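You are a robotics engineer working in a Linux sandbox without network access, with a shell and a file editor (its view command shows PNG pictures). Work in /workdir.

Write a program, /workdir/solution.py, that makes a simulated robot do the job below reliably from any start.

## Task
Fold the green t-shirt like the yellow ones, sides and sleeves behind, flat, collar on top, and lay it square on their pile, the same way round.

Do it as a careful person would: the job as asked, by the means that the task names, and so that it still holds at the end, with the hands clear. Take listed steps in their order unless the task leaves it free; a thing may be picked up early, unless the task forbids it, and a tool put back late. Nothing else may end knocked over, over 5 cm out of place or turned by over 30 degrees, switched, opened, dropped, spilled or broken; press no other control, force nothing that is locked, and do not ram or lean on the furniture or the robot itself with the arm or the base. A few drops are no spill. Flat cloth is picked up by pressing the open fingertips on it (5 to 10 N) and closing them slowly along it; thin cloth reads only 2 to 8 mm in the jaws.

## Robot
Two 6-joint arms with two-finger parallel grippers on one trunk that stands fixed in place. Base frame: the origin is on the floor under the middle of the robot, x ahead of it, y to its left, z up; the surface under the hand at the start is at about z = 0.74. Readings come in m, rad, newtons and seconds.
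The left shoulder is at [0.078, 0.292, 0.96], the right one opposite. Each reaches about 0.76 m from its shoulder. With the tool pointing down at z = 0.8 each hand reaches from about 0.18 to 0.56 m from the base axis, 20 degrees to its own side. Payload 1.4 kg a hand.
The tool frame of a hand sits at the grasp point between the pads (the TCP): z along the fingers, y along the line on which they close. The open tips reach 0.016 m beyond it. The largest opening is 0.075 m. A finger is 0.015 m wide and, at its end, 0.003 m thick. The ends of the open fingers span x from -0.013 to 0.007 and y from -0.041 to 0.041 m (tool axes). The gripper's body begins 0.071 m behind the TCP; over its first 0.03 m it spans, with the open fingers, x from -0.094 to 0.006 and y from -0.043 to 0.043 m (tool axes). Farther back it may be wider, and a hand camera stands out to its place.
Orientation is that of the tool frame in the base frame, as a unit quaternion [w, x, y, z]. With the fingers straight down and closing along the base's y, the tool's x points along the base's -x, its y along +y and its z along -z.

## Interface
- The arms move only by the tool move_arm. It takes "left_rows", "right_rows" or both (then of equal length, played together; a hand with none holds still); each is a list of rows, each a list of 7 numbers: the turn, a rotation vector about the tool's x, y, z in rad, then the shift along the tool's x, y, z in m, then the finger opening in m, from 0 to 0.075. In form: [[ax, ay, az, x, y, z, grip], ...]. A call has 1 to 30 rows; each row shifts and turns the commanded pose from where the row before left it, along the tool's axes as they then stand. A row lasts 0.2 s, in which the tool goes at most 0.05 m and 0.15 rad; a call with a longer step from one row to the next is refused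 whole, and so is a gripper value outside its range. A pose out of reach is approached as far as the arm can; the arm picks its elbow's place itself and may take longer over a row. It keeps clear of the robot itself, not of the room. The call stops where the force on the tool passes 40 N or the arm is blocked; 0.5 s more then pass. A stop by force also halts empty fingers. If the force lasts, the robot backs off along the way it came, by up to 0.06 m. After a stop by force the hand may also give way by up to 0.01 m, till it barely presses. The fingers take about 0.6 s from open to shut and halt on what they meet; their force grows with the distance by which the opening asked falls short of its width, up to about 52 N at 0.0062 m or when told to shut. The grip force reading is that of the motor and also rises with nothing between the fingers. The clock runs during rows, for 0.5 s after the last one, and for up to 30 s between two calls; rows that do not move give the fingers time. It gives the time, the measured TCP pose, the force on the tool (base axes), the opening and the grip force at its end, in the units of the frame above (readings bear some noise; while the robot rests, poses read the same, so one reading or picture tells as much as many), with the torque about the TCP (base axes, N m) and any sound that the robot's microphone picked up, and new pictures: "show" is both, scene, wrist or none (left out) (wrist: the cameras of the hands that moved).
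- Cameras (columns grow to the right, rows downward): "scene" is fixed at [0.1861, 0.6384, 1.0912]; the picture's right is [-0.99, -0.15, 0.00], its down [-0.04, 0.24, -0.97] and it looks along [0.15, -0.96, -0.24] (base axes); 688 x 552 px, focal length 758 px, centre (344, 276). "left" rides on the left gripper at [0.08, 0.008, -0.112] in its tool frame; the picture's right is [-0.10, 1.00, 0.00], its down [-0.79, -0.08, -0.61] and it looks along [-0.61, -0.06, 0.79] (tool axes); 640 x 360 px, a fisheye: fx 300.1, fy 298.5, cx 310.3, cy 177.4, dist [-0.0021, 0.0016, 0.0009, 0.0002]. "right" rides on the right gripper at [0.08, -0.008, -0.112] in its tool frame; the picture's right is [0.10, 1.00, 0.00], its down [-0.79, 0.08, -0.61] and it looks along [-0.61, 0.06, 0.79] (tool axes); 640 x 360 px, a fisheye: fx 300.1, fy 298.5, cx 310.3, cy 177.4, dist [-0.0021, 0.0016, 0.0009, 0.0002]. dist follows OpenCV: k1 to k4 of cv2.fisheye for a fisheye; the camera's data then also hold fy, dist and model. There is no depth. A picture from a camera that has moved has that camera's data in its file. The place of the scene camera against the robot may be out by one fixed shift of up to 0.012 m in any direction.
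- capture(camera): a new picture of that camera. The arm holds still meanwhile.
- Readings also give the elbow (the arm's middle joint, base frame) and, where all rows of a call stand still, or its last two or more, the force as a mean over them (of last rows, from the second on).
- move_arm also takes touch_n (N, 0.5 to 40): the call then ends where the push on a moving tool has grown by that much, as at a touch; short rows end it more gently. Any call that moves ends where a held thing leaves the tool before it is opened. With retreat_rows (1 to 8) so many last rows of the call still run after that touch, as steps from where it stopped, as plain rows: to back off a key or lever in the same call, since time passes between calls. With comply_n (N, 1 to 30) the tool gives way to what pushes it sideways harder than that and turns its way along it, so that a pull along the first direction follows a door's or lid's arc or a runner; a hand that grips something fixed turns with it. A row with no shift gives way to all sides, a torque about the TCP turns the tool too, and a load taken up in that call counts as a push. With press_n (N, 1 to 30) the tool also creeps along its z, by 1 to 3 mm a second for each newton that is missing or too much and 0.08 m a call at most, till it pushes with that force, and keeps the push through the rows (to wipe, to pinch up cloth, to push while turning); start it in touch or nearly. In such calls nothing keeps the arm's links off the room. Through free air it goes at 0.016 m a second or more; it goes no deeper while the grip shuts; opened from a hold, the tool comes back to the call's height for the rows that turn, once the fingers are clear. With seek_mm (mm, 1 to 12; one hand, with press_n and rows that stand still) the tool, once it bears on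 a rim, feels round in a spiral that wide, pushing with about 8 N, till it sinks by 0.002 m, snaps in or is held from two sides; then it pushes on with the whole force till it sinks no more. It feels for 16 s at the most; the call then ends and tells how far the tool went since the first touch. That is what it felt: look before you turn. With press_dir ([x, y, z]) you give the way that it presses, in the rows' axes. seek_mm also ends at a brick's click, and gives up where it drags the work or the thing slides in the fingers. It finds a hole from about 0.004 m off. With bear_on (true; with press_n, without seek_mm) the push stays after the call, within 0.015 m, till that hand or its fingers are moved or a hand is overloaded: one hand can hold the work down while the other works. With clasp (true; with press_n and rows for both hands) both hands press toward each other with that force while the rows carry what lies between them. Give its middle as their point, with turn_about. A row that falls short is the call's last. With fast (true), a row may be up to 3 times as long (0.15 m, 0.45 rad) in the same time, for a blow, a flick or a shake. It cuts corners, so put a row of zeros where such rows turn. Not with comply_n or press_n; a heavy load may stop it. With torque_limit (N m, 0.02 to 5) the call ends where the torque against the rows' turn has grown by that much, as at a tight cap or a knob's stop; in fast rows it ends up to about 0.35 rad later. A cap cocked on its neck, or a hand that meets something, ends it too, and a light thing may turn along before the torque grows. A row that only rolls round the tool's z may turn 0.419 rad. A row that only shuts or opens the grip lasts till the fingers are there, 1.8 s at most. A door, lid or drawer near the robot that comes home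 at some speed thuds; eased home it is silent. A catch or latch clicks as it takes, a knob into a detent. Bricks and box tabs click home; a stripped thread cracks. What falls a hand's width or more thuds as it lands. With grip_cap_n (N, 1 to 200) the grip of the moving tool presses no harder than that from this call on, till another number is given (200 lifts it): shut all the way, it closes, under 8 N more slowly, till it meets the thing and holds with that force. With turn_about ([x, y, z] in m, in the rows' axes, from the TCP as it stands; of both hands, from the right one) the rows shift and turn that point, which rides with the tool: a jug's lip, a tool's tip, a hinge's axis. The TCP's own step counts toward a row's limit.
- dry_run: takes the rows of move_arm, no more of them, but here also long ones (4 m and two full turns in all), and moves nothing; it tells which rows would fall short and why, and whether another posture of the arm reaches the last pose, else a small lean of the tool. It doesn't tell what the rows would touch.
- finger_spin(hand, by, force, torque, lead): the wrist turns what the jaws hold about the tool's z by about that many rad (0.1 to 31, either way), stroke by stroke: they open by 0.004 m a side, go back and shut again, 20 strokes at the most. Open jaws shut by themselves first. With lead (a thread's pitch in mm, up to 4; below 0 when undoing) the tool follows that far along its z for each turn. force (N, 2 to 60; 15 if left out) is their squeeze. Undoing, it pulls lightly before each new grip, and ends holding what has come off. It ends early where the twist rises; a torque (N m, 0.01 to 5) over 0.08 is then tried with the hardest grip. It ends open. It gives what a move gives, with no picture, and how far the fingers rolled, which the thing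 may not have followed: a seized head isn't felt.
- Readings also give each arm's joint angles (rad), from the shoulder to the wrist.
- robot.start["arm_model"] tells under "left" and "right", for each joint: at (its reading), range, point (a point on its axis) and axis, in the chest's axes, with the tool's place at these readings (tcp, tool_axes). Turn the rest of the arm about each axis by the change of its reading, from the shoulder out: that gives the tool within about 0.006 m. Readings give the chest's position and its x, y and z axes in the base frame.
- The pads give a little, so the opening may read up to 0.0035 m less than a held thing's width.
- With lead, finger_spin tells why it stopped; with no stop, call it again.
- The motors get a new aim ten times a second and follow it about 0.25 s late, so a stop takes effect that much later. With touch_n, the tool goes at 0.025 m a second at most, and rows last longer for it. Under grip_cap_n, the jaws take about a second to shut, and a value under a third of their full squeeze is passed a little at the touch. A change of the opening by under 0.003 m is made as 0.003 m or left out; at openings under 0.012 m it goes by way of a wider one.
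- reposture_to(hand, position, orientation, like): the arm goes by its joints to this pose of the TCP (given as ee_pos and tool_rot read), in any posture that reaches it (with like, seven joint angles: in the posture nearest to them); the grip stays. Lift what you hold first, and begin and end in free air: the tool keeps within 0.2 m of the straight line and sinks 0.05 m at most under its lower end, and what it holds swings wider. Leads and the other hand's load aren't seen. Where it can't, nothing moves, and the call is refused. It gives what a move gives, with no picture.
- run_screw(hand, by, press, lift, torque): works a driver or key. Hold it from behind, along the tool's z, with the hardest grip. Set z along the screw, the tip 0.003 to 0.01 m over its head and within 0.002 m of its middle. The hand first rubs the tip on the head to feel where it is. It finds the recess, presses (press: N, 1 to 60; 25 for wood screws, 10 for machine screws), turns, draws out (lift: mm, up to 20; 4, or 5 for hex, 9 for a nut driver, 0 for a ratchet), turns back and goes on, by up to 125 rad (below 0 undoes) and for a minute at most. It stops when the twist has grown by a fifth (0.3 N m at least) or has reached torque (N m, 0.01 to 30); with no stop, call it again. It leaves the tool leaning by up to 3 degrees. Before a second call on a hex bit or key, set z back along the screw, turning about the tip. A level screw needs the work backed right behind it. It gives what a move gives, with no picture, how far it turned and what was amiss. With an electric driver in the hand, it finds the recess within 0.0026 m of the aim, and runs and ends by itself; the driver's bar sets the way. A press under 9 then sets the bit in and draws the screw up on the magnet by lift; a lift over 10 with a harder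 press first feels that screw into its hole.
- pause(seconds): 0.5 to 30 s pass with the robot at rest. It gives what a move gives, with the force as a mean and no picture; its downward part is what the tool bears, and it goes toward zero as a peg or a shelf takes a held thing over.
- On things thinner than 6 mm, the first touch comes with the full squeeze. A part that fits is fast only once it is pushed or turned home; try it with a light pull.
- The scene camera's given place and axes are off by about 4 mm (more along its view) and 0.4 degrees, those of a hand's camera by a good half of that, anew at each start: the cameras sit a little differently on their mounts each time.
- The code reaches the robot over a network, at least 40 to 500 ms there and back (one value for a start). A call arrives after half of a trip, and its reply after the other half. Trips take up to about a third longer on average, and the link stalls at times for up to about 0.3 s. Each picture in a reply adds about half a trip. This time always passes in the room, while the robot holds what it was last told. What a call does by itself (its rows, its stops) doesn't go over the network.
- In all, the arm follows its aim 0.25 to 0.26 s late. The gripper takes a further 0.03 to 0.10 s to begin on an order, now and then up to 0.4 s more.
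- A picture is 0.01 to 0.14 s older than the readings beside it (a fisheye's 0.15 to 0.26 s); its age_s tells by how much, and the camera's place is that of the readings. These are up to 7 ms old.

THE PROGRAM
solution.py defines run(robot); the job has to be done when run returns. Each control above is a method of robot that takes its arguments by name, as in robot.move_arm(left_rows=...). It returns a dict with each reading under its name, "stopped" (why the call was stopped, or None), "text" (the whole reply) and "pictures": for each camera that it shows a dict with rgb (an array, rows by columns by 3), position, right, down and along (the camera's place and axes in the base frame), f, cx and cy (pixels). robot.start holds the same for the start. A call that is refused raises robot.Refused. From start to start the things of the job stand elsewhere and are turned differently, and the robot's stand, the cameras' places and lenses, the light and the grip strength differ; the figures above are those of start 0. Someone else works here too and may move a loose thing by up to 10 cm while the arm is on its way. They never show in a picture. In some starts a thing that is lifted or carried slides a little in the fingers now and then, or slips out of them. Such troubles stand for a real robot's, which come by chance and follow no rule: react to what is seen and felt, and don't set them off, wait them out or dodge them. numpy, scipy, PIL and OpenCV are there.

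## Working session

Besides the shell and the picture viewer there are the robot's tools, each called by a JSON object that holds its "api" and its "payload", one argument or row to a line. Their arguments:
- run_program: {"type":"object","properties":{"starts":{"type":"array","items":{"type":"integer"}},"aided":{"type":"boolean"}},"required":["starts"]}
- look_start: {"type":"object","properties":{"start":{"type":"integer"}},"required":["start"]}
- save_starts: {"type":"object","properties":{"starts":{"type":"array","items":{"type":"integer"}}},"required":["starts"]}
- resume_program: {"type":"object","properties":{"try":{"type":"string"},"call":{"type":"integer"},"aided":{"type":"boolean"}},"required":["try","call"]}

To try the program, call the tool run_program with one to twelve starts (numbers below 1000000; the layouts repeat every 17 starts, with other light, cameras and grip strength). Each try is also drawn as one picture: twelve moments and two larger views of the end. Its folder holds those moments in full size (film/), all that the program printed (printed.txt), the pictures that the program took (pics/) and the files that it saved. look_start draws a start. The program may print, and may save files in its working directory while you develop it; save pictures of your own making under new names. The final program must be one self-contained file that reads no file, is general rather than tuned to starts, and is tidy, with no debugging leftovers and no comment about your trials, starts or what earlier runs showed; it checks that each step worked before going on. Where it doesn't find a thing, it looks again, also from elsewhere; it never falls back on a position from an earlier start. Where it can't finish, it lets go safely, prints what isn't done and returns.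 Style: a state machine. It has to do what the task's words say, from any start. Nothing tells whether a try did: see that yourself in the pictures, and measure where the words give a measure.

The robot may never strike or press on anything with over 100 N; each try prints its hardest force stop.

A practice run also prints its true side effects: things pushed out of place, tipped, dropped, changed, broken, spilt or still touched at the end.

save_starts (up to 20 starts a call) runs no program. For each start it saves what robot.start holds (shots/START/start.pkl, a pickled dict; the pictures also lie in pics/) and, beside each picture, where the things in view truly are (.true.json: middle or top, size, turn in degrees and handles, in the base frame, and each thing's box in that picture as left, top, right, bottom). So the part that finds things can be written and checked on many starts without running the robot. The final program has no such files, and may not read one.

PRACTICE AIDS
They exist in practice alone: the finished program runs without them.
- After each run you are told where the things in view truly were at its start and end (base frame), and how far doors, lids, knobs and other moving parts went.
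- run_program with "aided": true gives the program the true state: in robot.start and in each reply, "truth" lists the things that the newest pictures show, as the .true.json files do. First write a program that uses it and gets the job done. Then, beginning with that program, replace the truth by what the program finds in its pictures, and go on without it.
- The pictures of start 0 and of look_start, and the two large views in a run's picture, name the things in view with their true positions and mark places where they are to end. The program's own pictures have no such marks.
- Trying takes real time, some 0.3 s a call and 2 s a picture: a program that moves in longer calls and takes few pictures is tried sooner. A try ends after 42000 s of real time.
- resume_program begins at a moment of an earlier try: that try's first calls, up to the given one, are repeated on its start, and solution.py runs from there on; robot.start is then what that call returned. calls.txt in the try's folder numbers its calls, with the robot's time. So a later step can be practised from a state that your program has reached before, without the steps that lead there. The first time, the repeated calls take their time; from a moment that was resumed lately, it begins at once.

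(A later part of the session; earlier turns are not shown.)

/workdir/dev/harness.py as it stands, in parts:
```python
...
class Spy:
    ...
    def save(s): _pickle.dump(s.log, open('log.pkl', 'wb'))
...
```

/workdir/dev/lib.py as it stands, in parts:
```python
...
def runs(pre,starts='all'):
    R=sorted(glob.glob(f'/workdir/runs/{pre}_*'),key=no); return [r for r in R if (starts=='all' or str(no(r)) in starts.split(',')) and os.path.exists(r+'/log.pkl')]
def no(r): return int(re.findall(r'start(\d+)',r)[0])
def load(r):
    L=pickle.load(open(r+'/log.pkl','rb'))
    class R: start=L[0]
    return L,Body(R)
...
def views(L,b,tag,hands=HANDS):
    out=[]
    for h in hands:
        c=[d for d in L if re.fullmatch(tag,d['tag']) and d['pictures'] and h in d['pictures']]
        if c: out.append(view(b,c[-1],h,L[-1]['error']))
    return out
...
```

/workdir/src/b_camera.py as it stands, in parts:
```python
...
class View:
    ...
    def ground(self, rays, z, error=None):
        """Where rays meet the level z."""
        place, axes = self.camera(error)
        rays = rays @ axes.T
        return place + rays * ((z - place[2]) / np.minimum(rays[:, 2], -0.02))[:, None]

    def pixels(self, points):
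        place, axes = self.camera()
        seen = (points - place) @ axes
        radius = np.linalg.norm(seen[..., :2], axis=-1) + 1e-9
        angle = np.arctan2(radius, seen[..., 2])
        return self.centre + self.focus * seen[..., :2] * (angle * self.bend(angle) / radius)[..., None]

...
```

```bash
cd /workdir && cat dev/fake.py dev/fake_hooks.py; cat runs/014_start3097/say.txt
```

```text
"""Kinematics-only stand-in for the robot with drawn pictures of an ideal cloth, to catch errors before a real try."""
import sys,os,pickle,json,time,numpy as np,cv2
sys.path.insert(0,'/workdir')
import solution as S
from scipy.spatial.transform import Rotation as Rot
HANDS=S.HANDS; quat2R=lambda q:Rot.from_quat([*q[1:],q[0]]).as_matrix()
def shirt_truth(t):
    c=np.array(t['own_corners']+[t['neck']])[:,:2]; M=np.array([[0,-.1507],[0,.1507],[.306,.2303],[.306,-.2303],[.385,0]])
    a=M-M.mean(0); b=c-c.mean(0); ang=np.arctan2((a[:,0]*b[:,1]-a[:,1]*b[:,0]).sum(),(a*b).sum()); return S.Spot(*c.mean(0),np.degrees(ang)).moved(*-M.mean(0))
class Fake:
    class Refused(Exception): pass
    z=.742; print=None
    def __init__(s,k):
        s.start=pickle.load(open(f'/workdir/shots/{k%17}/start.pkl','rb'))
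        T=s.start['truth']=sum([json.load(open(f'/workdir/shots/{k%17}/pics/000_{c}.true.json'))['things'] for c in('right','left','scene')],[]); s.cur=dict(s.start)
        s.green=shirt_truth([t for t in T if 'green' in t['name']][0]).world(S.SHIRT); y=[t for t in T if 'yellow' in t['name'] and t['centre'][2]>.76][0]; s.Q=S.Spot(*y['centre'][:2],y['yaw']+90)
        b=S.Body(s); s.V={h:S.View(b,h,s.start['pictures'][h]) for h in HANDS}; px=np.dstack(np.meshgrid(np.arange(640.),np.arange(360.))).reshape(-1,2); s.rays={h:v.rays(px) for h,v in s.V.items()}
        s.start['pictures']={h:s.draw(h) for h in HANDS}
    def draw(s,h):
        v=s.V[h]; v.place,v.frame=np.array(s.cur[h+'_ee_pos']),quat2R(s.cur[h+'_tool_rot']); im=np.full((360,640,3),(190,185,180),np.uint8)
        pr=[[-.08,-.03],[-.02,-.03],[-.02,.03],[-.08,.03]]
        for poly,z,c in sorted([(s.green,s.z,(60,110,65)),(s.Q.world(S.FOLDED),.771,(210,170,70)),(s.Q.world(pr),.772,(230,225,220))]+([(s.print.world(pr),s.z+.001,(230,225,220))] if s.print else []),key=lambda a:a[1]):
            m=cv2.fillPoly(np.zeros((2000,2000),np.uint8),[((poly+1)*1000).astype(np.int32)],1); g=((v.ground(s.rays[h],z)[:,:2]+1)*1000).astype(np.float32).reshape(360,640,2)
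            im[cv2.remap(m,g[...,0],g[...,1],cv2.INTER_NEAREST)>0]=c
        p,a=v.camera(); return dict(v.picture,rgb=im,position=p,right=a[:,0],down=a[:,1],along=a[:,2])
    def move_arm(s,**kw):
        c=dict(s.cur)
        for h in HANDS:
            rows=kw.get(h+'_rows')
            if not rows: continue
            assert len(rows)<=30; json.dumps(rows)
            p=np.array(c[h+'_ee_pos']); R=quat2R(c[h+'_tool_rot'])
            for r in rows:
                assert np.linalg.norm(r[:3])<=0.15*(3 if kw.get('fast') else 1) and np.linalg.norm(r[3:6])<=0.05*(3 if kw.get('fast') else 1) and 0<=r[6]<=0.075,r
                p=p+R@r[3:6]; R=R@S.turn(r[:3])
            if 'press_n' in kw: p=p+R[:,2]*.004; c[h+'_wrist_force']=[0,0,7.]
            q=Rot.from_matrix(R).as_quat(); c[h+'_ee_pos']=list(p); c[h+'_tool_rot']=[q[3],*q[:3]]; c[h+'_gripper_width']=max(r[6],0.004); n=len(rows)
        c['time']+=0.2*n+0.8; s.cur=c; c['pictures']={h:s.draw(h) for h in HANDS if kw.get(h+'_rows') and kw.get('show')}; return c
    def capture(s,camera): return {'pictures':{camera:s.draw(camera)},'truth':s.cur['truth'],'stopped':None}
    def pause(s,seconds): return s.cur
if __name__=='__main__':
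    exec(open('/workdir/dev/fake_hooks.py').read())
    def bp(s,c,l,f=S.Body.plan):
        r=f(s,c,l); S.say('  COST',S.tag(),round(r[1],1)); return r
    S.Body.plan=bp; S.Spy.save=lambda s:None
    for k in map(int,sys.argv[1:]):
        d=f'/tmp/fake/start{k}'; os.makedirs(d,exist_ok=True); os.chdir(d); S._out=None; t=time.process_time()
        F=Fake(k); S.run(F); T=open('say.txt').read().split('\n'); print(k,k%17,'t=%.0f cpu=%.0f'%(F.cur['time'],time.process_time()-t),[l for l in T if 'PRINT' in l][:3],' '.join(':'.join(l.split()[1:]) for l in T if 'COST' in l and float(l.split()[-1])>12))
def locate(s,f=S.Job.locate):
    F.green=s.shirt.world(s.outline()); F.print=None
    if not s.spread and not s.tried(s.tuck): F.green=s.shirt.world(np.clip(S.SHIRT,[-1,-.087],[1,.087])+np.outer(np.arange(19)==18,[0,.06]))
    return f(s)
def check_pack(s,f=S.Job.check_pack):
    F.green=s.pack.world(S.FOLDED); F.print=s.pack; F.z=.748; return f(s)
def check_pile(s,f=S.Job.check_pile):
    K=s.pile.moved(.012*(not s.tried(s.nudge)),0); F.green=K.world(S.FOLDED); F.print=K; F.z=.786; return f(s)
S.Job.locate=locate; S.Job.check_pack=check_pack; S.Job.check_pile=check_pile; S.PICTURES.clear()
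  KNOW shirt None neck None pack None pile None bulge None
1 survey1.go n=7 t=2.7 rt=6 | l [371,61,961,-9,-3,4] d[1,1,1] F[-2,2,-1] w=75.0/0 | r [332,-399,1001,-6,-2,4] d[2,1,1] F[-1,1,-1] w=75.0/0
2 survey1.views n=1 t=3.5 rt=9 | l [370,61,960,-9,-2,3] d[0,0,0] F[-2,1,-1] w=75.0/0 | r [332,-399,1001,-5,-2,4] d[1,0,0] F[-1,1,-1] w=75.0/0
3 survey1.go n=5 t=5.6 rt=14 | r [432,-441,1018,66,-12,-9] d[-4,4,-2] F[-3,1,-1] w=75.0/0
4 survey1.views n=1 t=6.5 rt=17 | r [435,-442,1019,68,-12,-9] d[1,0,0] F[-3,-1,-1] w=75.0/0
5 survey1.go n=11 t=9.7 rt=23 | r [453,-391,1020,-99,12,-8] d[0,-3,0] F[-2,1,0] w=75.0/0
6 survey1.views n=1 t=10.5 rt=27 | r [454,-391,1020,-99,12,-9] d[0,-1,0] F[-1,0,1] w=75.0/0
7 survey1.go n=12 t=13.7 rt=34 | l [426,148,967,-77,9,0] d[-4,-2,-3] F[3,-2,1] w=75.0/0 | r [424,-149,971,76,-9,1] d[-6,1,2] F[1,1,1] w=75.0/0
8 survey1.views n=1 t=14.5 rt=39 | l [427,148,967,-78,9,0] d[-1,-1,-1] F[3,-2,1] w=75.0/0 | r [426,-150,972,77,-9,1] d[-1,0,1] F[0,0,1] w=75.0/0
  KNOW shirt <0.249,-0.018,11.5> neck None pack None pile <0.497,-0.430,11.5> bulge None
9 centre1.slide.go n=5 t=18.8 rt=53 | l [442,141,791,-35,1,0] d[1,2,4] F[-1,0,1] w=45.0/0 | r [491,-87,791,59,-1,1] d[3,0,4] F[-2,-1,1] w=45.0/0
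10 centre1.slide.press n=4 t=20.2 rt=64 | l [443,139,747,-34,0,0] d[1,0,1] F[-1,0,0] w=45.0/0 | r [487,-88,748,57,0,0] d[-1,-1,1] F[0,0,2] w=45.0/0
11 centre1.slide.press n=5 t=21.9 rt=154 | l [444,139,741,-34,0,0] d[2,0,-5] F[-1,1,10] w=45.0/0 | r [488,-88,743,57,-1,0] d[0,-1,-3] F[3,2,11] w=44.8/0
12 centre1.slide n=3 t=23.5 rt=306 | l [465,117,742,-44,0,-1] d[-3,2,4] F[-3,2,8] w=45.0/0 | r [470,-112,743,46,0,1] d[2,3,3] F[1,2,8] w=45.0/0
13 centre1.slide.rise n=2 t=24.5 rt=376 | l [468,117,778,-44,0,0] d[3,0,-4] F[0,0,-2] w=45.0/0 | r [474,-110,779,46,0,1] d[4,2,-4] F[1,1,-2] w=45.0/0
  KNOW shirt <0.248,0.000,0.0> neck None pack None pile <0.497,-0.430,11.5> bulge None
14 check_shirt1.go n=4 t=26.2 rt=380 | l [449,147,968,-77,10,1] d[1,-3,-2] F[3,0,1] w=75.0/0 | r [447,-147,968,77,-10,1] d[-1,2,-1] F[2,1,0] w=75.0/0
15 check_shirt1.views n=1 t=27.1 rt=384 | l [448,148,968,-78,10,1] d[0,-1,-1] F[1,-1,0] w=75.0/0 | r [447,-148,969,77,-10,0] d[-1,1,-1] F[3,2,1] w=75.0/0
  RES check_shirt1.views <0.248,0.000,0.0> 0.748 own [[11,-154,2],[-5,147,2],[295,239,2],[311,-221,2],[382,11,2]]
  RES check_shirt1.views <0.248,0.000,0.0> 0.748 cor [[-5,147,2],[11,-154,2],[311,-221,2],[295,239,2],[382,11,2]]
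  KNOW shirt <0.251,-0.006,3.0> neck None pack None pile <0.497,-0.430,11.5> bulge None
16 fold_side1.pinch.go n=8 t=30.7 rt=393 | l [288,-141,781,7,0,-2] d[-1,6,-1] F[-3,3,1] w=28.4/0 | r [547,-214,786,-27,0,14] d[-1,-1,4] F[0,0,1] w=28.4/0
17 fold_side1.pinch.views n=1 t=31.6 rt=397 | l [289,-141,781,7,0,-2] d[0,3,-1] F[0,0,0] w=28.4/0 | r [547,-213,786,-27,0,14] d[0,0,2] F[0,0,0] w=28.4/0
18 fold_side1.pinch.press n=3 t=33.0 rt=410 | l [291,-154,749,8,0,-2] d[0,3,3] F[0,0,2] w=28.4/0 | r [541,-223,752,-28,0,13] d[-1,-1,4] F[-1,0,2] w=28.4/0
19 fold_side1.pinch.press n=5 t=34.8 rt=476 | l [291,-154,746,8,0,-2] d[0,4,-1] F[0,3,8] w=28.4/0 | r [543,-223,742,-29,0,13] d[2,-2,-6] F[-5,-1,10] w=28.4/0
20 fold_side1.pinch.still n=1 t=36.0 rt=521 | l [289,-152,745,8,0,-3] d[-2,6,4] F[-1,5,8] w=2.0/52 | r [548,-221,742,-29,1,14] d[5,2,4] F[-5,1,10] w=1.8/52
21 fold_side1.carry n=13 t=39.5 rt=631 | l [282,-67,753,4,-12,-1] d[-2,3,-3] F[0,-1,0] w=1.8/53 | r [537,6,759,26,2,24] d[2,-5,-1] F[1,0,1] w=1.6/52
22 fold_side1.release.still n=1 t=40.7 rt=672 | l [282,-68,752,4,-12,-1] d[-2,3,-4] F[0,-1,0] w=19.8/0 | r [541,10,758,27,2,25] d[6,-2,-2] F[-4,-3,1] w=19.6/0
23 fold_side1.release n=3 t=42.3 rt=718 | l [279,-38,791,4,-9,1] d[-1,0,-6] F[0,1,-1] w=19.8/0 | r [549,38,798,27,4,29] d[9,-2,-7] F[0,0,-1] w=19.6/0
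24 check_shirt2.go n=7 t=45.1 rt=725 | l [449,155,963,-77,10,0] d[-2,1,-7] F[1,-1,-1] w=75.0/0 | r [454,-143,966,77,-10,1] d[3,3,-4] F[3,3,1] w=74.6/0
25 check_shirt2.views n=1 t=45.9 rt=729 | l [449,156,963,-77,10,0] d[-1,1,-3] F[3,-2,1] w=75.0/0 | r [454,-143,966,77,-10,1] d[1,1,-2] F[3,1,1] w=74.6/0
  RES check_shirt2.views <0.251,-0.006,3.0> 0.763 own [[1,-40,12],[-5,143,2],[302,218,2],[272,17,19],[374,-15,2]]
  RES check_shirt2.views <0.251,-0.006,3.0> 0.763 cor [[-5,143,2],[-8,-91,4],[362,-100,9],[302,218,2],[374,-15,2]]
  KNOW shirt <0.249,-0.019,3.1> neck None pack None pile <0.497,-0.430,11.5> bulge None
26 fold_side2.pinch.go n=8 t=49.7 rt=739 | l [519,227,785,39,1,3] d[-4,7,3] F[0,0,2] w=27.6/0 | r [260,114,781,1,-1,-9] d[2,-12,-1] F[-2,-3,0] w=27.8/0
27 fold_side2.pinch.views n=1 t=50.5 rt=743 | l [521,225,785,42,1,3] d[1,2,1] F[-2,0,0] w=27.6/0 | r [259,118,781,-1,-1,-9] d[0,-2,0] F[-1,-4,0] w=27.8/0
28 fold_side2.pinch.press n=3 t=52.0 rt=756 | l [523,219,748,43,0,3] d[-1,2,2] F[0,0,1] w=27.6/0 | r [260,123,748,-3,-1,-9] d[1,-1,0] F[0,0,2] w=27.8/1
29 fold_side2.pinch.press n=5 t=53.8 rt=816 | l [524,219,740,43,0,3] d[0,1,-6] F[-4,1,9] w=27.4/0 | r [258,124,746,-3,0,-10] d[0,0,-2] F[-1,-3,5] w=27.8/1
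30 fold_side2.pinch.still n=1 t=55.0 rt=855 | l [528,215,740,44,-1,2] d[4,-2,4] F[-3,1,8] w=1.8/52 | r [257,122,747,-3,0,-10] d[-1,-2,5] F[-2,-4,6] w=2.2/52
31 fold_side2.carry n=13 t=58.4 rt=953 | l [545,-13,760,-4,-1,19] d[5,3,0] F[-4,2,3] w=1.6/52 | r [258,32,753,-11,10,-6] d[-5,-4,-3] F[1,2,-1] w=2.2/52
32 fold_side2.release.still n=1 t=59.7 rt=988 | l [546,-15,760,-4,-2,20] d[6,1,0] F[-4,3,1] w=19.6/0 | r [261,35,753,-11,11,-6] d[-2,-1,-3] F[1,2,-1] w=20.2/0
33 fold_side2.release n=3 t=61.1 rt=1025 | l [553,-45,800,-6,-5,26] d[5,0,-6] F[4,-2,0] w=19.6/0 | r [262,8,795,-11,12,-5] d[0,3,-4] F[0,1,0] w=20.2/0
34 check_strip1.go n=7 t=64.0 rt=1035 | l [454,143,966,-75,11,0] d[5,0,-4] F[3,-2,1] w=74.4/0 | r [445,-156,966,74,-10,2] d[-4,2,-4] F[-2,0,-1] w=75.0/0
35 check_strip1.views n=1 t=64.9 rt=1040 | l [454,143,966,-76,11,0] d[3,1,-2] F[2,-1,0] w=74.4/0 | r [444,-158,967,76,-10,1] d[-3,-1,-1] F[-2,-2,0] w=75.0/0
  RES check_strip1.views <0.249,-0.019,3.1> 0.764 own [[-3,-24,12],[-4,43,17],[301,-21,22],[269,38,12],[370,5,2]]
  RES check_strip1.views <0.249,-0.019,3.1> 0.764 cor [[-10,93,6],[-12,-77,4],[359,-80,9],[365,93,5],[370,5,2]]
  KNOW shirt <0.240,-0.010,2.6> neck <0.239,-0.006,0.9> pack None pile <0.497,-0.430,11.5> bulge [ 0.1   -0.091]
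36 fold_half1.pinch.go n=5 t=68.0 rt=1047 | l [607,71,782,-63,0,28] d[-2,2,-1] F[-4,2,1] w=34.4/0 | r [601,-83,782,63,-1,32] d[-10,-13,0] F[-4,-1,0] w=34.0/0
37 fold_half1.pinch.views n=1 t=68.8 rt=1051 | l [608,69,783,-63,0,28] d[0,-1,1] F[-5,2,0] w=34.4/0 | r [603,-80,783,63,-1,33] d[-3,-4,1] F[1,0,1] w=34.0/0
PRINT fold_half: the cloth's edge is not where it was
38 let_go.rise n=3 t=70.3 rt=1054 | l [620,65,849,-63,2,31] d[11,-4,6] F[-2,1,0] w=34.4/0
39 let_go.rise n=3 t=71.5 rt=1057 | r [606,-82,839,63,-2,34] d[3,-2,-4] F[0,0,0] w=34.0/0
40 check_strip2.go n=10 t=75.0 rt=1065 | l [440,143,965,-77,9,2] d[0,-5,-5] F[2,-1,1] w=74.4/0 | r [441,-144,965,77,-10,3] d[1,7,-5] F[1,1,2] w=74.4/0
41 check_strip2.views n=1 t=75.9 rt=1069 | l [440,147,965,-77,9,1] d[0,1,-2] F[2,-2,2] w=74.4/0 | r [440,-149,966,77,-10,1] d[-1,-1,-2] F[3,2,2] w=74.4/0
  RES check_strip2.views <0.240,-0.010,2.6> 0.764 own [[5,-33,12],[4,34,17],[310,-26,22],[276,32,12],[378,0,2]]
  RES check_strip2.views <0.240,-0.010,2.6> 0.764 cor [[-3,85,6],[-3,-85,4],[368,-85,9],[372,88,5],[378,0,2]]
  KNOW shirt <0.242,-0.012,2.9> neck <0.244,-0.004,2.2> pack None pile <0.497,-0.430,11.5> bulge [ 0.105 -0.091]
42 fold_half2.pinch.go n=5 t=78.7 rt=1075 | l [609,87,781,-62,1,26] d[-3,7,-1] F[-4,1,0] w=34.4/0 | r [609,-75,779,61,-1,33] d[-9,-15,-3] F[-4,-2,-1] w=34.4/0
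43 fold_half2.pinch.views n=1 t=79.5 rt=1078 | l [613,82,785,-61,1,27] d[3,-1,3] F[-3,1,0] w=34.4/0 | r [614,-69,783,61,-1,35] d[1,-2,2] F[-4,-2,1] w=34.4/0
44 fold_half2.pinch.press n=3 t=81.0 rt=1101 | l [603,76,754,-61,0,28] d[0,0,3] F[2,0,2] w=34.6/1 | r [617,-62,757,61,-1,37] d[2,-1,5] F[0,-1,0] w=34.4/0
45 fold_half2.pinch.press n=5 t=82.8 rt=1159 | l [610,70,751,-61,0,30] d[7,-7,0] F[-4,3,6] w=34.4/0 | r [624,-53,746,61,-1,38] d[9,8,-7] F[-4,-2,3] w=34.6/0
46 fold_half2.pinch.still n=1 t=84.0 rt=1195 | l [610,66,751,-61,0,30] d[5,-6,7] F[-6,2,6] w=2.0/52 | r [625,-51,746,61,-1,38] d[5,1,6] F[-6,-2,2] w=1.8/52
47 fold_half2.carry n=6 t=86.0 rt=1243 | l [515,67,866,-69,4,31] d[1,-3,-3] F[3,-1,1] w=2.0/52 | r [532,-63,869,69,-2,36] d[4,0,0] F[2,1,0] w=1.8/52
48 fold_half2.carry n=5 t=88.2 rt=1287 | l [400,60,876,-79,10,32] d[-2,-3,-3] F[2,0,0] w=2.0/51 | r [414,-71,879,80,-7,35] d[-2,-1,-1] F[3,2,1] w=1.8/52
49 fold_half2.carry n=7 t=90.5 rt=1342 | l [261,54,766,-92,18,31] d[0,0,-4] F[0,0,2] w=2.0/52 | r [273,-78,768,93,-14,34] d[-3,1,-2] F[0,0,1] w=1.8/52
50 fold_half2.release.still n=1 t=91.7 rt=1372 | l [264,53,767,-91,20,31] d[3,-2,-3] F[0,0,1] w=24.0/0 | r [277,-77,769,93,-16,35] d[1,2,-1] F[0,0,1] w=23.8/0
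51 fold_half2.release n=4 t=93.4 rt=1403 | l [237,51,813,-96,10,28] d[6,-9,0] F[1,0,-1] w=24.0/0 | r [252,-83,817,93,-17,36] d[6,5,2] F[-1,0,-1] w=23.8/0
  KNOW shirt <0.242,-0.012,2.9> neck <0.244,-0.004,2.2> pack <0.331,-0.007,182.9> pile <0.497,-0.430,11.5> bulge [ 0.105 -0.091]
52 check_pack1.go n=7 t=95.4 rt=1407 | l [372,329,925,-2,-1,3] d[11,-1,-5] F[-2,0,-1] w=24.0/0
53 check_pack1.go n=9 t=98.1 rt=1412 | r [451,-445,1015,68,-16,-7] d[10,-1,-5] F[-3,0,-1] w=74.4/0
54 check_pack1.views n=1 t=99.0 rt=1415 | r [444,-445,1015,68,-14,-8] d[-2,-1,-2] F[-3,0,-2] w=74.4/0
  RES check_pack1.views <0.331,-0.007,182.9> 0.778 own [[78,21,10],[68,-49,9],[9,-8,10],[-1,41,8],[92,13,5]]
  RES check_pack1.views <0.331,-0.007,182.9> 0.778 cor [[64,-100,14],[81,97,16],[-78,104,10],[-88,-83,16],[92,13,5]]
55 check_pack1.go n=11 t=102.1 rt=1421 | r [451,-392,1016,-99,13,-8] d[-6,-5,-4] F[1,-1,1] w=74.4/0
56 check_pack1.views n=1 t=103.0 rt=1424 | r [453,-391,1018,-101,13,-9] d[-1,-2,-1] F[-2,1,-1] w=74.4/0
  RES check_pack1.views <0.331,-0.007,182.9> 0.778 own [[78,21,10],[68,-49,9],[9,-8,10],[-1,41,8],[92,13,5]]
  RES check_pack1.views <0.331,-0.007,182.9> 0.778 cor [[64,-100,14],[81,97,16],[-78,104,10],[-88,-83,16],[92,13,5]]
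57 check_pack1.go n=15 t=107.3 rt=1434 | r [323,-61,1023,128,-11,-7] d[4,3,3] F[2,3,0] w=74.4/0
58 check_pack1.views n=1 t=108.2 rt=1437 | r [324,-61,1024,130,-11,-8] d[3,1,2] F[1,1,2] w=74.4/0
  RES check_pack1.views <0.331,-0.007,182.9> 0.778 own [[78,21,10],[68,-49,9],[9,-8,10],[-1,41,8],[92,13,5]]
  RES check_pack1.views <0.331,-0.007,182.9> 0.778 cor [[64,-100,14],[81,97,16],[-78,104,10],[-88,-83,16],[92,13,5]]
59 check_pack1.go n=11 t=111.4 rt=1443 | r [281,-26,1023,-35,12,-9] d[5,-2,4] F[-2,-2,-2] w=74.4/0
60 check_pack1.views n=1 t=112.2 rt=1446 | r [280,-25,1024,-36,12,-9] d[2,0,2] F[0,0,1] w=74.4/0
  RES check_pack1.views <0.331,-0.007,182.9> 0.778 own [[78,21,10],[68,-49,9],[9,-8,10],[-1,41,8],[92,13,5]]
  RES check_pack1.views <0.331,-0.007,182.9> 0.778 cor [[64,-100,14],[81,97,16],[-78,104,10],[-88,-83,16],[92,13,5]]
  KNOW shirt <0.242,-0.012,2.9> neck <0.244,-0.004,2.2> pack <0.319,-0.009,177.6> pile <0.497,-0.430,11.5> bulge [ 0.105 -0.091]
61 tow1.pinch.go n=10 t=116.3 rt=1455 | r [417,79,793,114,0,13] d[2,4,5] F[0,-1,0] w=52.4/0
62 tow1.pinch.views n=1 t=117.2 rt=1458 | r [416,79,792,114,0,13] d[0,2,2] F[-1,-2,0] w=52.4/0
63 tow1.pinch.press n=3 t=118.5 rt=1473 | r [413,75,759,115,1,12] d[-3,1,5] F[0,0,1] w=52.4/0
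64 tow1.pinch.press n=5 t=120.2 rt=1513 | r [413,76,749,115,0,12] d[-3,2,-5] F[0,-1,8] w=52.4/0
65 tow1.pinch.still n=1 t=122.2 rt=1567 | r [412,74,749,115,1,11] d[-3,-1,4] F[-2,-4,9] w=5.0/52
66 tow1.carry n=14 t=126.2 rt=1701 | r [612,-117,766,50,-21,22] d[6,4,1] F[-3,-2,0] w=4.8/52
67 tow1.carry n=13 t=129.6 rt=1796 | r [576,-374,801,0,2,16] d[2,1,-8] F[0,0,-1] w=4.8/52
68 tow1.carry n=11 t=132.6 rt=1893 | r [422,-534,792,-38,11,11] d[0,6,-5] F[2,0,1] w=4.8/52
  KNOW shirt <0.242,-0.012,2.9> neck <0.244,-0.004,2.2> pack <0.492,-0.436,11.5> pile <0.497,-0.430,11.5> bulge [ 0.105 -0.091]
69 tow1.release.still n=1 t=133.8 rt=1927 | r [423,-536,792,-38,10,11] d[1,4,-5] F[-1,2,0] w=34.8/0
70 tow1.release n=3 t=135.1 rt=1954 | r [403,-570,826,-39,10,12] d[2,-1,-8] F[-1,1,-2] w=34.8/0
71 check_pile1.go n=7 t=137.4 rt=1962 | r [443,-438,1010,68,-14,-9] d[2,6,-9] F[1,0,-1] w=74.8/0
72 check_pile1.views n=1 t=138.2 rt=1965 | r [442,-438,1011,69,-13,-9] d[1,3,-5] F[1,0,-1] w=74.8/0
  RES check_pile1.views <0.470,-0.476,10.0> 0.813 own [[88,55,50],[85,-14,49],[19,22,48],[12,73,52],[95,41,50]]
  RES check_pile1.views <0.470,-0.476,10.0> 0.813 cor [[-73,120,50],[-83,-57,57],[87,-67,52],[73,123,46],[95,41,50]]
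73 check_pile1.go n=11 t=141.5 rt=1972 | r [454,-390,1018,-100,14,-8] d[-3,-3,-2] F[-2,0,0] w=74.8/0
74 check_pile1.views n=1 t=142.3 rt=1975 | r [456,-389,1019,-101,14,-9] d[0,0,0] F[-1,1,-1] w=74.8/0
  RES check_pile1.views <0.470,-0.476,10.0> 0.813 own [[88,55,50],[85,-14,49],[19,22,48],[12,73,52],[95,41,50]]
  RES check_pile1.views <0.470,-0.476,10.0> 0.813 cor [[-73,120,50],[-83,-57,57],[87,-67,52],[73,123,46],[95,41,50]]
  KNOW shirt <0.242,-0.012,2.9> neck <0.244,-0.004,2.2> pack <0.472,-0.442,16.8> pile <0.497,-0.430,11.5> bulge [ 0.105 -0.091]
75 nudge1.slide.go n=8 t=145.7 rt=1982 | r [467,-435,834,13,1,0] d[-5,6,2] F[-2,0,1] w=74.8/0
76 nudge1.slide.press n=4 t=147.2 rt=1997 | r [471,-441,793,17,0,0] d[-1,0,2] F[-2,0,2] w=74.8/0
77 nudge1.slide.press n=5 t=148.8 rt=2047 | r [471,-441,790,17,0,0] d[-2,1,-1] F[-1,1,4] w=74.8/0
78 nudge1.slide n=2 t=149.9 rt=2079 | r [493,-435,789,14,-1,-1] d[-3,-5,2] F[-5,0,3] w=74.8/0
79 nudge1.slide.rise n=2 t=151.0 rt=2217 | r [499,-440,825,13,-1,0] d[5,-4,-4] F[1,-1,-1] w=74.8/0
80 check_pile2.go n=4 t=152.5 rt=2235 | r [444,-442,1018,67,-14,-8] d[3,2,-2] F[2,0,1] w=74.8/0
81 check_pile2.views n=1 t=153.4 rt=2238 | r [444,-444,1018,70,-13,-10] d[1,-1,0] F[2,0,2] w=74.8/0
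  RES check_pile2.views <0.470,-0.476,10.0> 0.811 own [[91,57,49],[85,-14,50],[23,22,45],[13,75,50],[102,44,47]]
  RES check_pile2.views <0.470,-0.476,10.0> 0.811 cor [[-73,120,39],[-75,-55,65],[88,-67,52],[78,123,31],[102,44,47]]
82 check_pile2.go n=11 t=156.4 rt=2243 | r [455,-393,1020,-97,14,-7] d[-3,-6,0] F[-3,1,-2] w=74.8/0
83 check_pile2.views n=1 t=157.3 rt=2245 | r [456,-391,1020,-100,13,-8] d[0,-2,0] F[1,0,0] w=74.8/0
  RES check_pile2.views <0.470,-0.476,10.0> 0.811 own [[91,57,49],[85,-14,50],[23,22,45],[13,75,50],[102,44,47]]
  RES check_pile2.views <0.470,-0.476,10.0> 0.811 cor [[-73,120,39],[-75,-55,65],[88,-67,52],[78,123,31],[102,44,47]]
  KNOW shirt <0.242,-0.012,2.9> neck <0.244,-0.004,2.2> pack <0.479,-0.442,18.6> pile <0.497,-0.430,11.5> bulge [ 0.105 -0.091]
84 nudge2.slide.go n=8 t=160.5 rt=2252 | r [474,-434,835,15,1,0] d[-5,7,3] F[-3,0,-1] w=74.8/0
85 nudge2.slide.press n=4 t=162.0 rt=2263 | r [477,-440,793,19,1,0] d[-2,2,2] F[0,0,1] w=74.8/0
86 nudge2.slide.press n=5 t=163.6 rt=2304 | r [476,-440,789,19,1,0] d[-3,2,-2] F[-3,1,4] w=74.8/0
87 nudge2.slide n=2 t=164.7 rt=2334 | r [492,-434,789,14,0,-1] d[-5,-4,3] F[-5,0,3] w=74.8/0
88 nudge2.slide.rise n=2 t=165.8 rt=2360 | r [496,-437,824,13,-1,0] d[3,-3,-5] F[0,-1,0] w=74.8/0
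89 check_pile3.go n=4 t=167.2 rt=2374 | r [444,-443,1016,67,-14,-8] d[3,1,-4] F[1,0,0] w=74.8/0
90 check_pile3.views n=1 t=168.1 rt=2377 | r [444,-445,1017,69,-14,-9] d[2,-1,-1] F[4,0,1] w=74.8/0
  RES check_pile3.views <0.470,-0.476,10.0> 0.813 own [[91,57,49],[86,-14,50],[26,24,46],[13,76,50],[105,44,44]]
  RES check_pile3.views <0.470,-0.476,10.0> 0.813 cor [[-72,120,42],[-71,-53,58],[87,-68,52],[111,94,41],[105,44,44]]
91 check_pile3.go n=11 t=171.2 rt=2383 | r [453,-390,1021,-97,14,-7] d[-5,-3,1] F[0,2,-1] w=74.8/0
92 check_pile3.views n=1 t=172.0 rt=2386 | r [455,-389,1021,-100,14,-8] d[-1,-1,1] F[-2,0,-2] w=74.8/0
  RES check_pile3.views <0.470,-0.476,10.0> 0.813 own [[91,57,49],[86,-14,50],[26,24,46],[13,76,50],[105,44,44]]
  RES check_pile3.views <0.470,-0.476,10.0> 0.813 cor [[-72,120,42],[-71,-53,58],[87,-68,52],[111,94,41],[105,44,44]]
  KNOW shirt <0.242,-0.012,2.9> neck <0.244,-0.004,2.2> pack <0.481,-0.441,19.0> pile <0.497,-0.430,11.5> bulge [ 0.105 -0.091]
93 nudge3.slide.go n=8 t=175.0 rt=2392 | r [475,-434,834,15,1,0] d[-5,6,2] F[-3,0,0] w=74.8/0
94 nudge3.slide.press n=4 t=176.5 rt=2404 | r [478,-439,793,20,0,0] d[-2,2,2] F[0,-1,2] w=74.8/0
95 nudge3.slide.press n=5 t=178.1 rt=2440 | r [478,-440,788,20,0,0] d[-3,1,-3] F[1,0,5] w=74.8/0
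96 nudge3.slide n=2 t=179.1 rt=2470 | r [491,-434,789,14,-1,-1] d[-5,-4,3] F[-5,0,3] w=74.8/0
97 nudge3.slide.rise n=2 t=180.3 rt=2496 | r [493,-436,824,13,-1,0] d[1,-2,-4] F[0,1,-1] w=74.8/0
98 check_pile4.go n=4 t=181.8 rt=2506 | r [441,-442,1017,67,-14,-8] d[0,2,-3] F[1,0,2] w=74.8/0
99 check_pile4.views n=1 t=182.7 rt=2509 | r [440,-444,1019,70,-13,-10] d[0,-1,0] F[1,1,0] w=74.8/0
  RES check_pile4.views <0.470,-0.476,10.0> 0.814 own [[91,58,48],[86,-14,50],[27,24,46],[15,77,49],[106,44,41]]
  RES check_pile4.views <0.470,-0.476,10.0> 0.814 cor [[-71,121,43],[-70,-53,59],[105,-50,57],[113,95,36],[106,44,41]]
100 check_pile4.go n=11 t=185.7 rt=2514 | r [454,-392,1021,-97,14,-7] d[-3,-5,1] F[-2,1,-2] w=74.8/0
101 check_pile4.views n=1 t=186.6 rt=2516 | r [454,-390,1020,-100,13,-8] d[-2,-1,-1] F[3,-1,2] w=74.8/0
  RES check_pile4.views <0.470,-0.476,10.0> 0.814 own [[91,58,48],[86,-14,50],[27,24,46],[15,77,49],[106,44,41]]
  RES check_pile4.views <0.470,-0.476,10.0> 0.814 cor [[-71,121,43],[-70,-53,59],[105,-50,57],[113,95,36],[106,44,41]]
  KNOW shirt <0.242,-0.012,2.9> neck <0.244,-0.004,2.2> pack <0.484,-0.439,13.1> pile <0.497,-0.430,11.5> bulge [ 0.105 -0.091]
102 nudge4.slide.go n=8 t=189.4 rt=2523 | r [478,-432,835,9,1,0] d[-6,7,3] F[-1,0,1] w=74.8/0
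103 nudge4.slide.press n=4 t=190.9 rt=2534 | r [481,-437,792,14,1,0] d[-2,1,1] F[-2,0,2] w=74.8/0
104 nudge4.slide.press n=5 t=192.6 rt=2581 | r [481,-437,788,14,1,0] d[-3,2,-3] F[1,-1,5] w=74.6/0
105 nudge4.slide n=2 t=193.6 rt=2612 | r [491,-432,788,14,0,-2] d[-6,-3,3] F[-4,-1,2] w=74.6/0
106 nudge4.slide.rise n=2 t=194.7 rt=2632 | r [493,-435,825,13,-1,0] d[2,-2,-3] F[0,-1,-1] w=74.8/0
107 check_pile5.go n=4 t=196.3 rt=2643 | r [443,-443,1020,68,-14,-9] d[3,1,0] F[2,0,1] w=74.8/0
108 check_pile5.views n=1 t=197.1 rt=2646 | r [443,-444,1020,70,-13,-9] d[1,-1,1] F[-1,0,0] w=74.8/0
  RES check_pile5.views <0.470,-0.476,10.0> 0.814 own [[91,58,48],[86,-14,50],[28,25,46],[15,78,49],[106,45,40]]
  RES check_pile5.views <0.470,-0.476,10.0> 0.814 cor [[-71,121,44],[-67,-53,50],[106,-49,55],[113,96,35],[106,45,40]]
109 check_pile5.go n=11 t=200.2 rt=2650 | r [454,-392,1018,-98,14,-7] d[-4,-5,-2] F[1,0,1] w=74.8/0
110 check_pile5.views n=1 t=201.1 rt=2653 | r [456,-391,1019,-100,14,-8] d[0,-1,0] F[1,-1,0] w=74.8/0
  RES check_pile5.views <0.470,-0.476,10.0> 0.814 own [[91,58,48],[86,-14,50],[28,25,46],[15,78,49],[106,45,40]]
  RES check_pile5.views <0.470,-0.476,10.0> 0.814 cor [[-71,121,44],[-67,-53,50],[106,-49,55],[113,96,35],[106,45,40]]
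PRINT Not done: gave up at the step 'nudge' (the cloth's edge is not where it was).
  KNOW shirt <0.242,-0.012,2.9> neck <0.244,-0.004,2.2> pack <0.484,-0.438,15.1> pile <0.497,-0.430,11.5> bulge [ 0.105 -0.091]
111  n=7 t=204.1 rt=2659 | l [357,329,926,1,-1,0] d[-2,-1,-4] F[2,0,0] w=74.6/0 | r [358,-322,932,-4,1,-1] d[-2,8,3] F[3,0,0] w=74.8/0
```

```bash
cd /workdir/dev && export OMP_NUM_THREADS=1 && python tags.py 4 300 014 3097,3170,3224,3263 "check_pack1.views#2/right/150,0,470,300" "check_pack1.views#3/right/150,0,470,300" "check_pile1.views#0/right/150,0,470,300" "check_pile1.views#1/right/150,0,470,300" && O=v2 python tags.py 3 300 014 3097,3170,3224,3263 "tow1.carry#0/scene" "tow1.carry#1/scene" "tow1.carry#2/scene"
```

```text
(1280, 1200)
(1599, 1200)
```

View /workdir/dev/v.png

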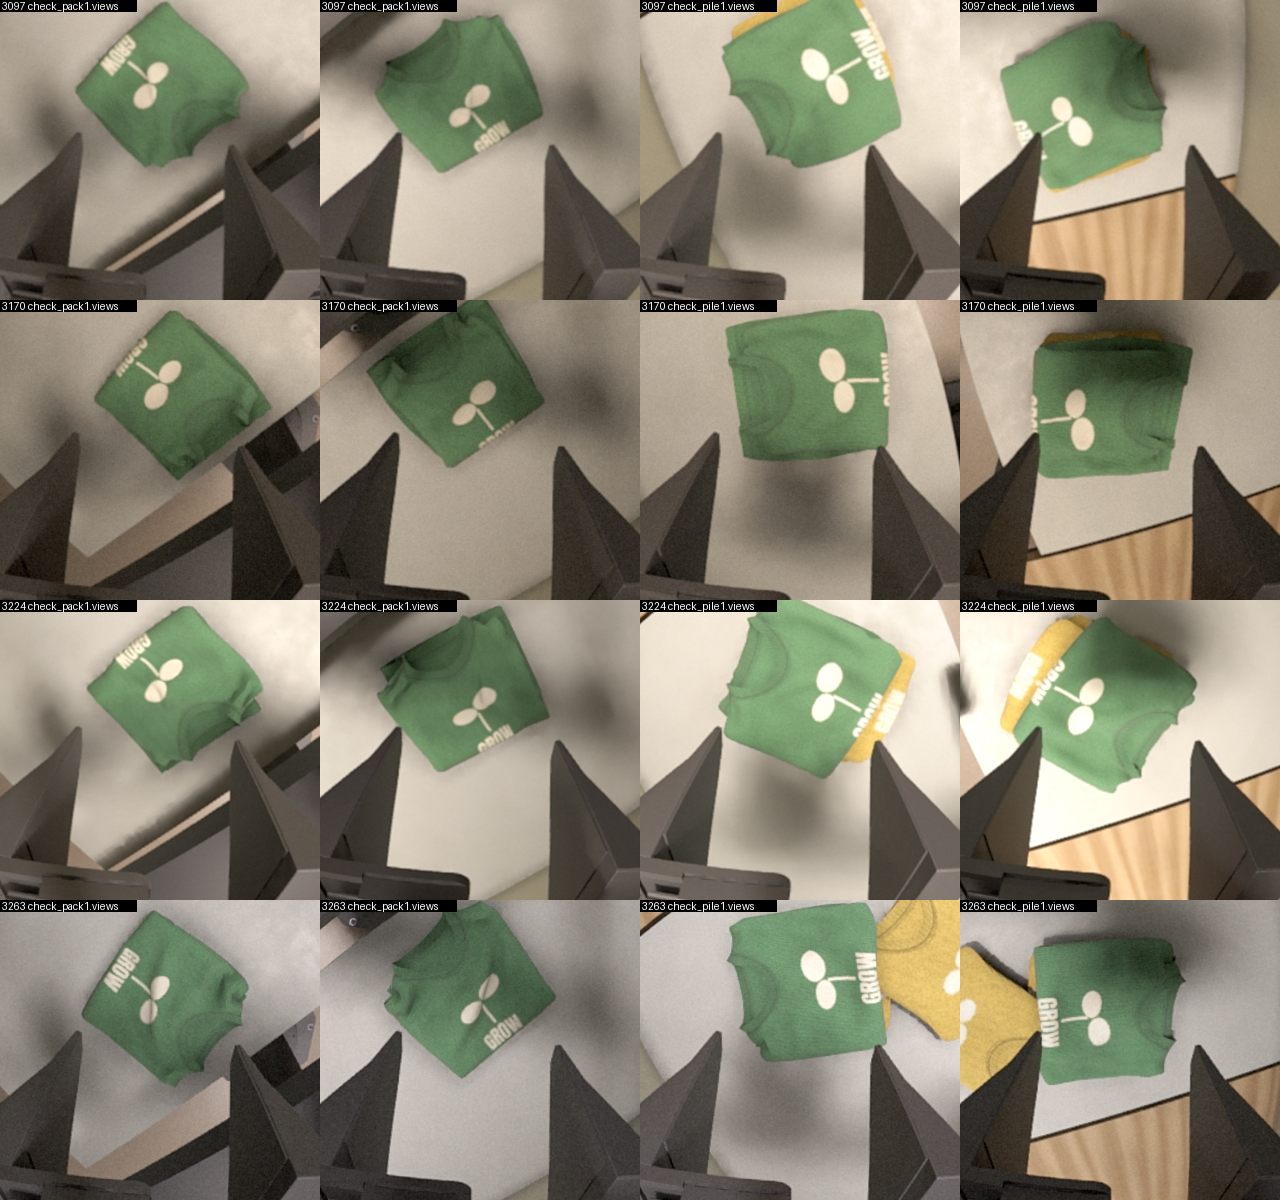

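View /workdir/dev/v2.png

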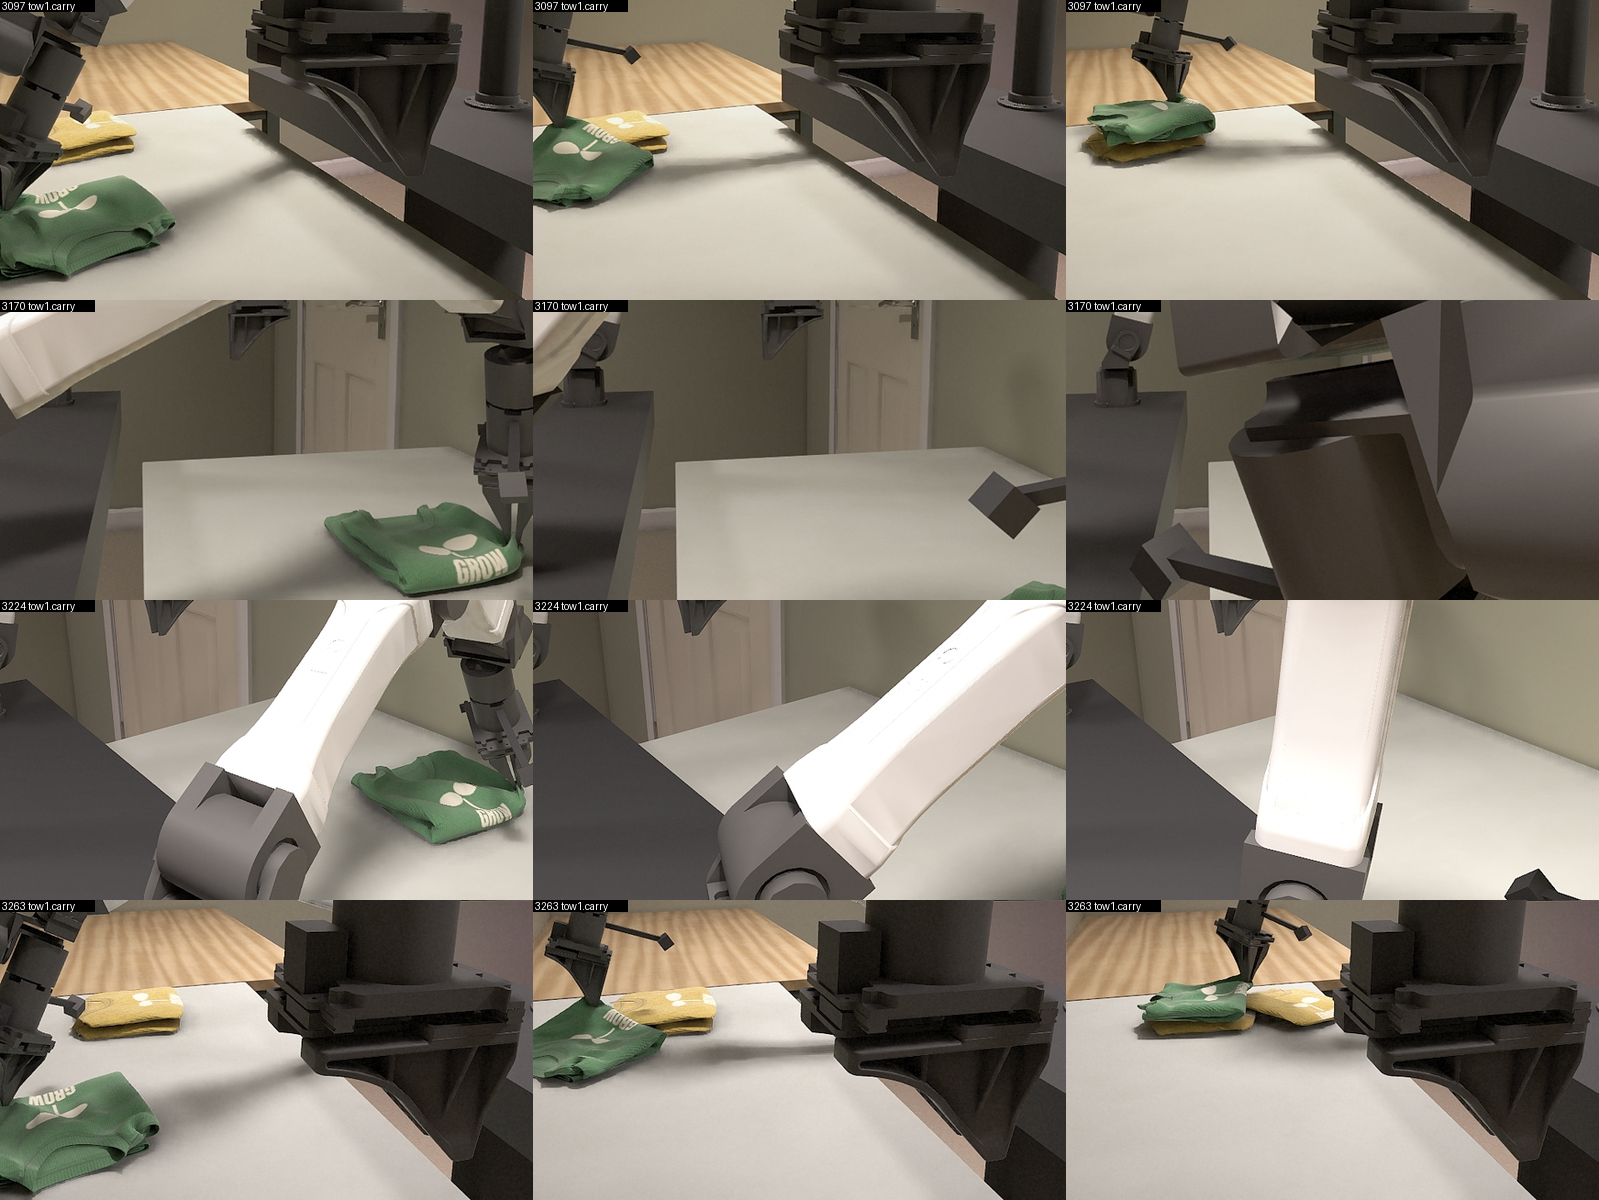

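```bash
cd /workdir/dev && export OMP_NUM_THREADS=1 && cat > c9.py <<'EOF'
from lib import *
from PIL import Image
ims=[]
for r in runs('014',sys.argv[1]):
    L,b=load(r)
    for v in views(L,b,sys.argv[2]):
        im=(255*(v.picture['rgb']/255)**.7).astype(np.uint8).copy()
        cs,_=cv2.findContours(v.masks['green'].astype(np.uint8),cv2.RETR_LIST,cv2.CHAIN_APPROX_NONE); cv2.drawContours(im,cs,-1,(0,0,255),1)
        for p in v.pixels(v.ground(v.rims['green'],.743)): cv2.circle(im,tuple(map(int,p)),1,(255,0,0),-1)
        im=im[20:300,120:520].copy(); cv2.putText(im,f'{no(r)} {v.hand}',(2,12),0,0.42,(255,0,255),1); ims.append(im)
cols=4; ims+=[ims[0]*0]*(-len(ims)%cols)
Image.fromarray(np.vstack([np.hstack(ims[i:i+cols]) for i in range(0,len(ims),cols)])).save('v.png')
EOF
python c9.py 3060,3079,3097,3133,3152,3188,3206,3244 fold_half1.pinch.views; grep -h PRINT ../runs/014_*/say.txt | sort | uniq -c
```

```text
      8 PRINT Not done: gave up at the step 'fold_half' (the cloth's edge is not where it was).
      4 PRINT Not done: gave up at the step 'nudge' (the cloth's edge is not where it was).
     38 PRINT fold_half: the cloth's edge is not where it was
      1 PRINT fold_side: a hand did not get down to the cloth
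      1 PRINT fold_side: the cloth's edge is not where it was
      2 PRINT tuck: the cloth's edge is not where it was
```

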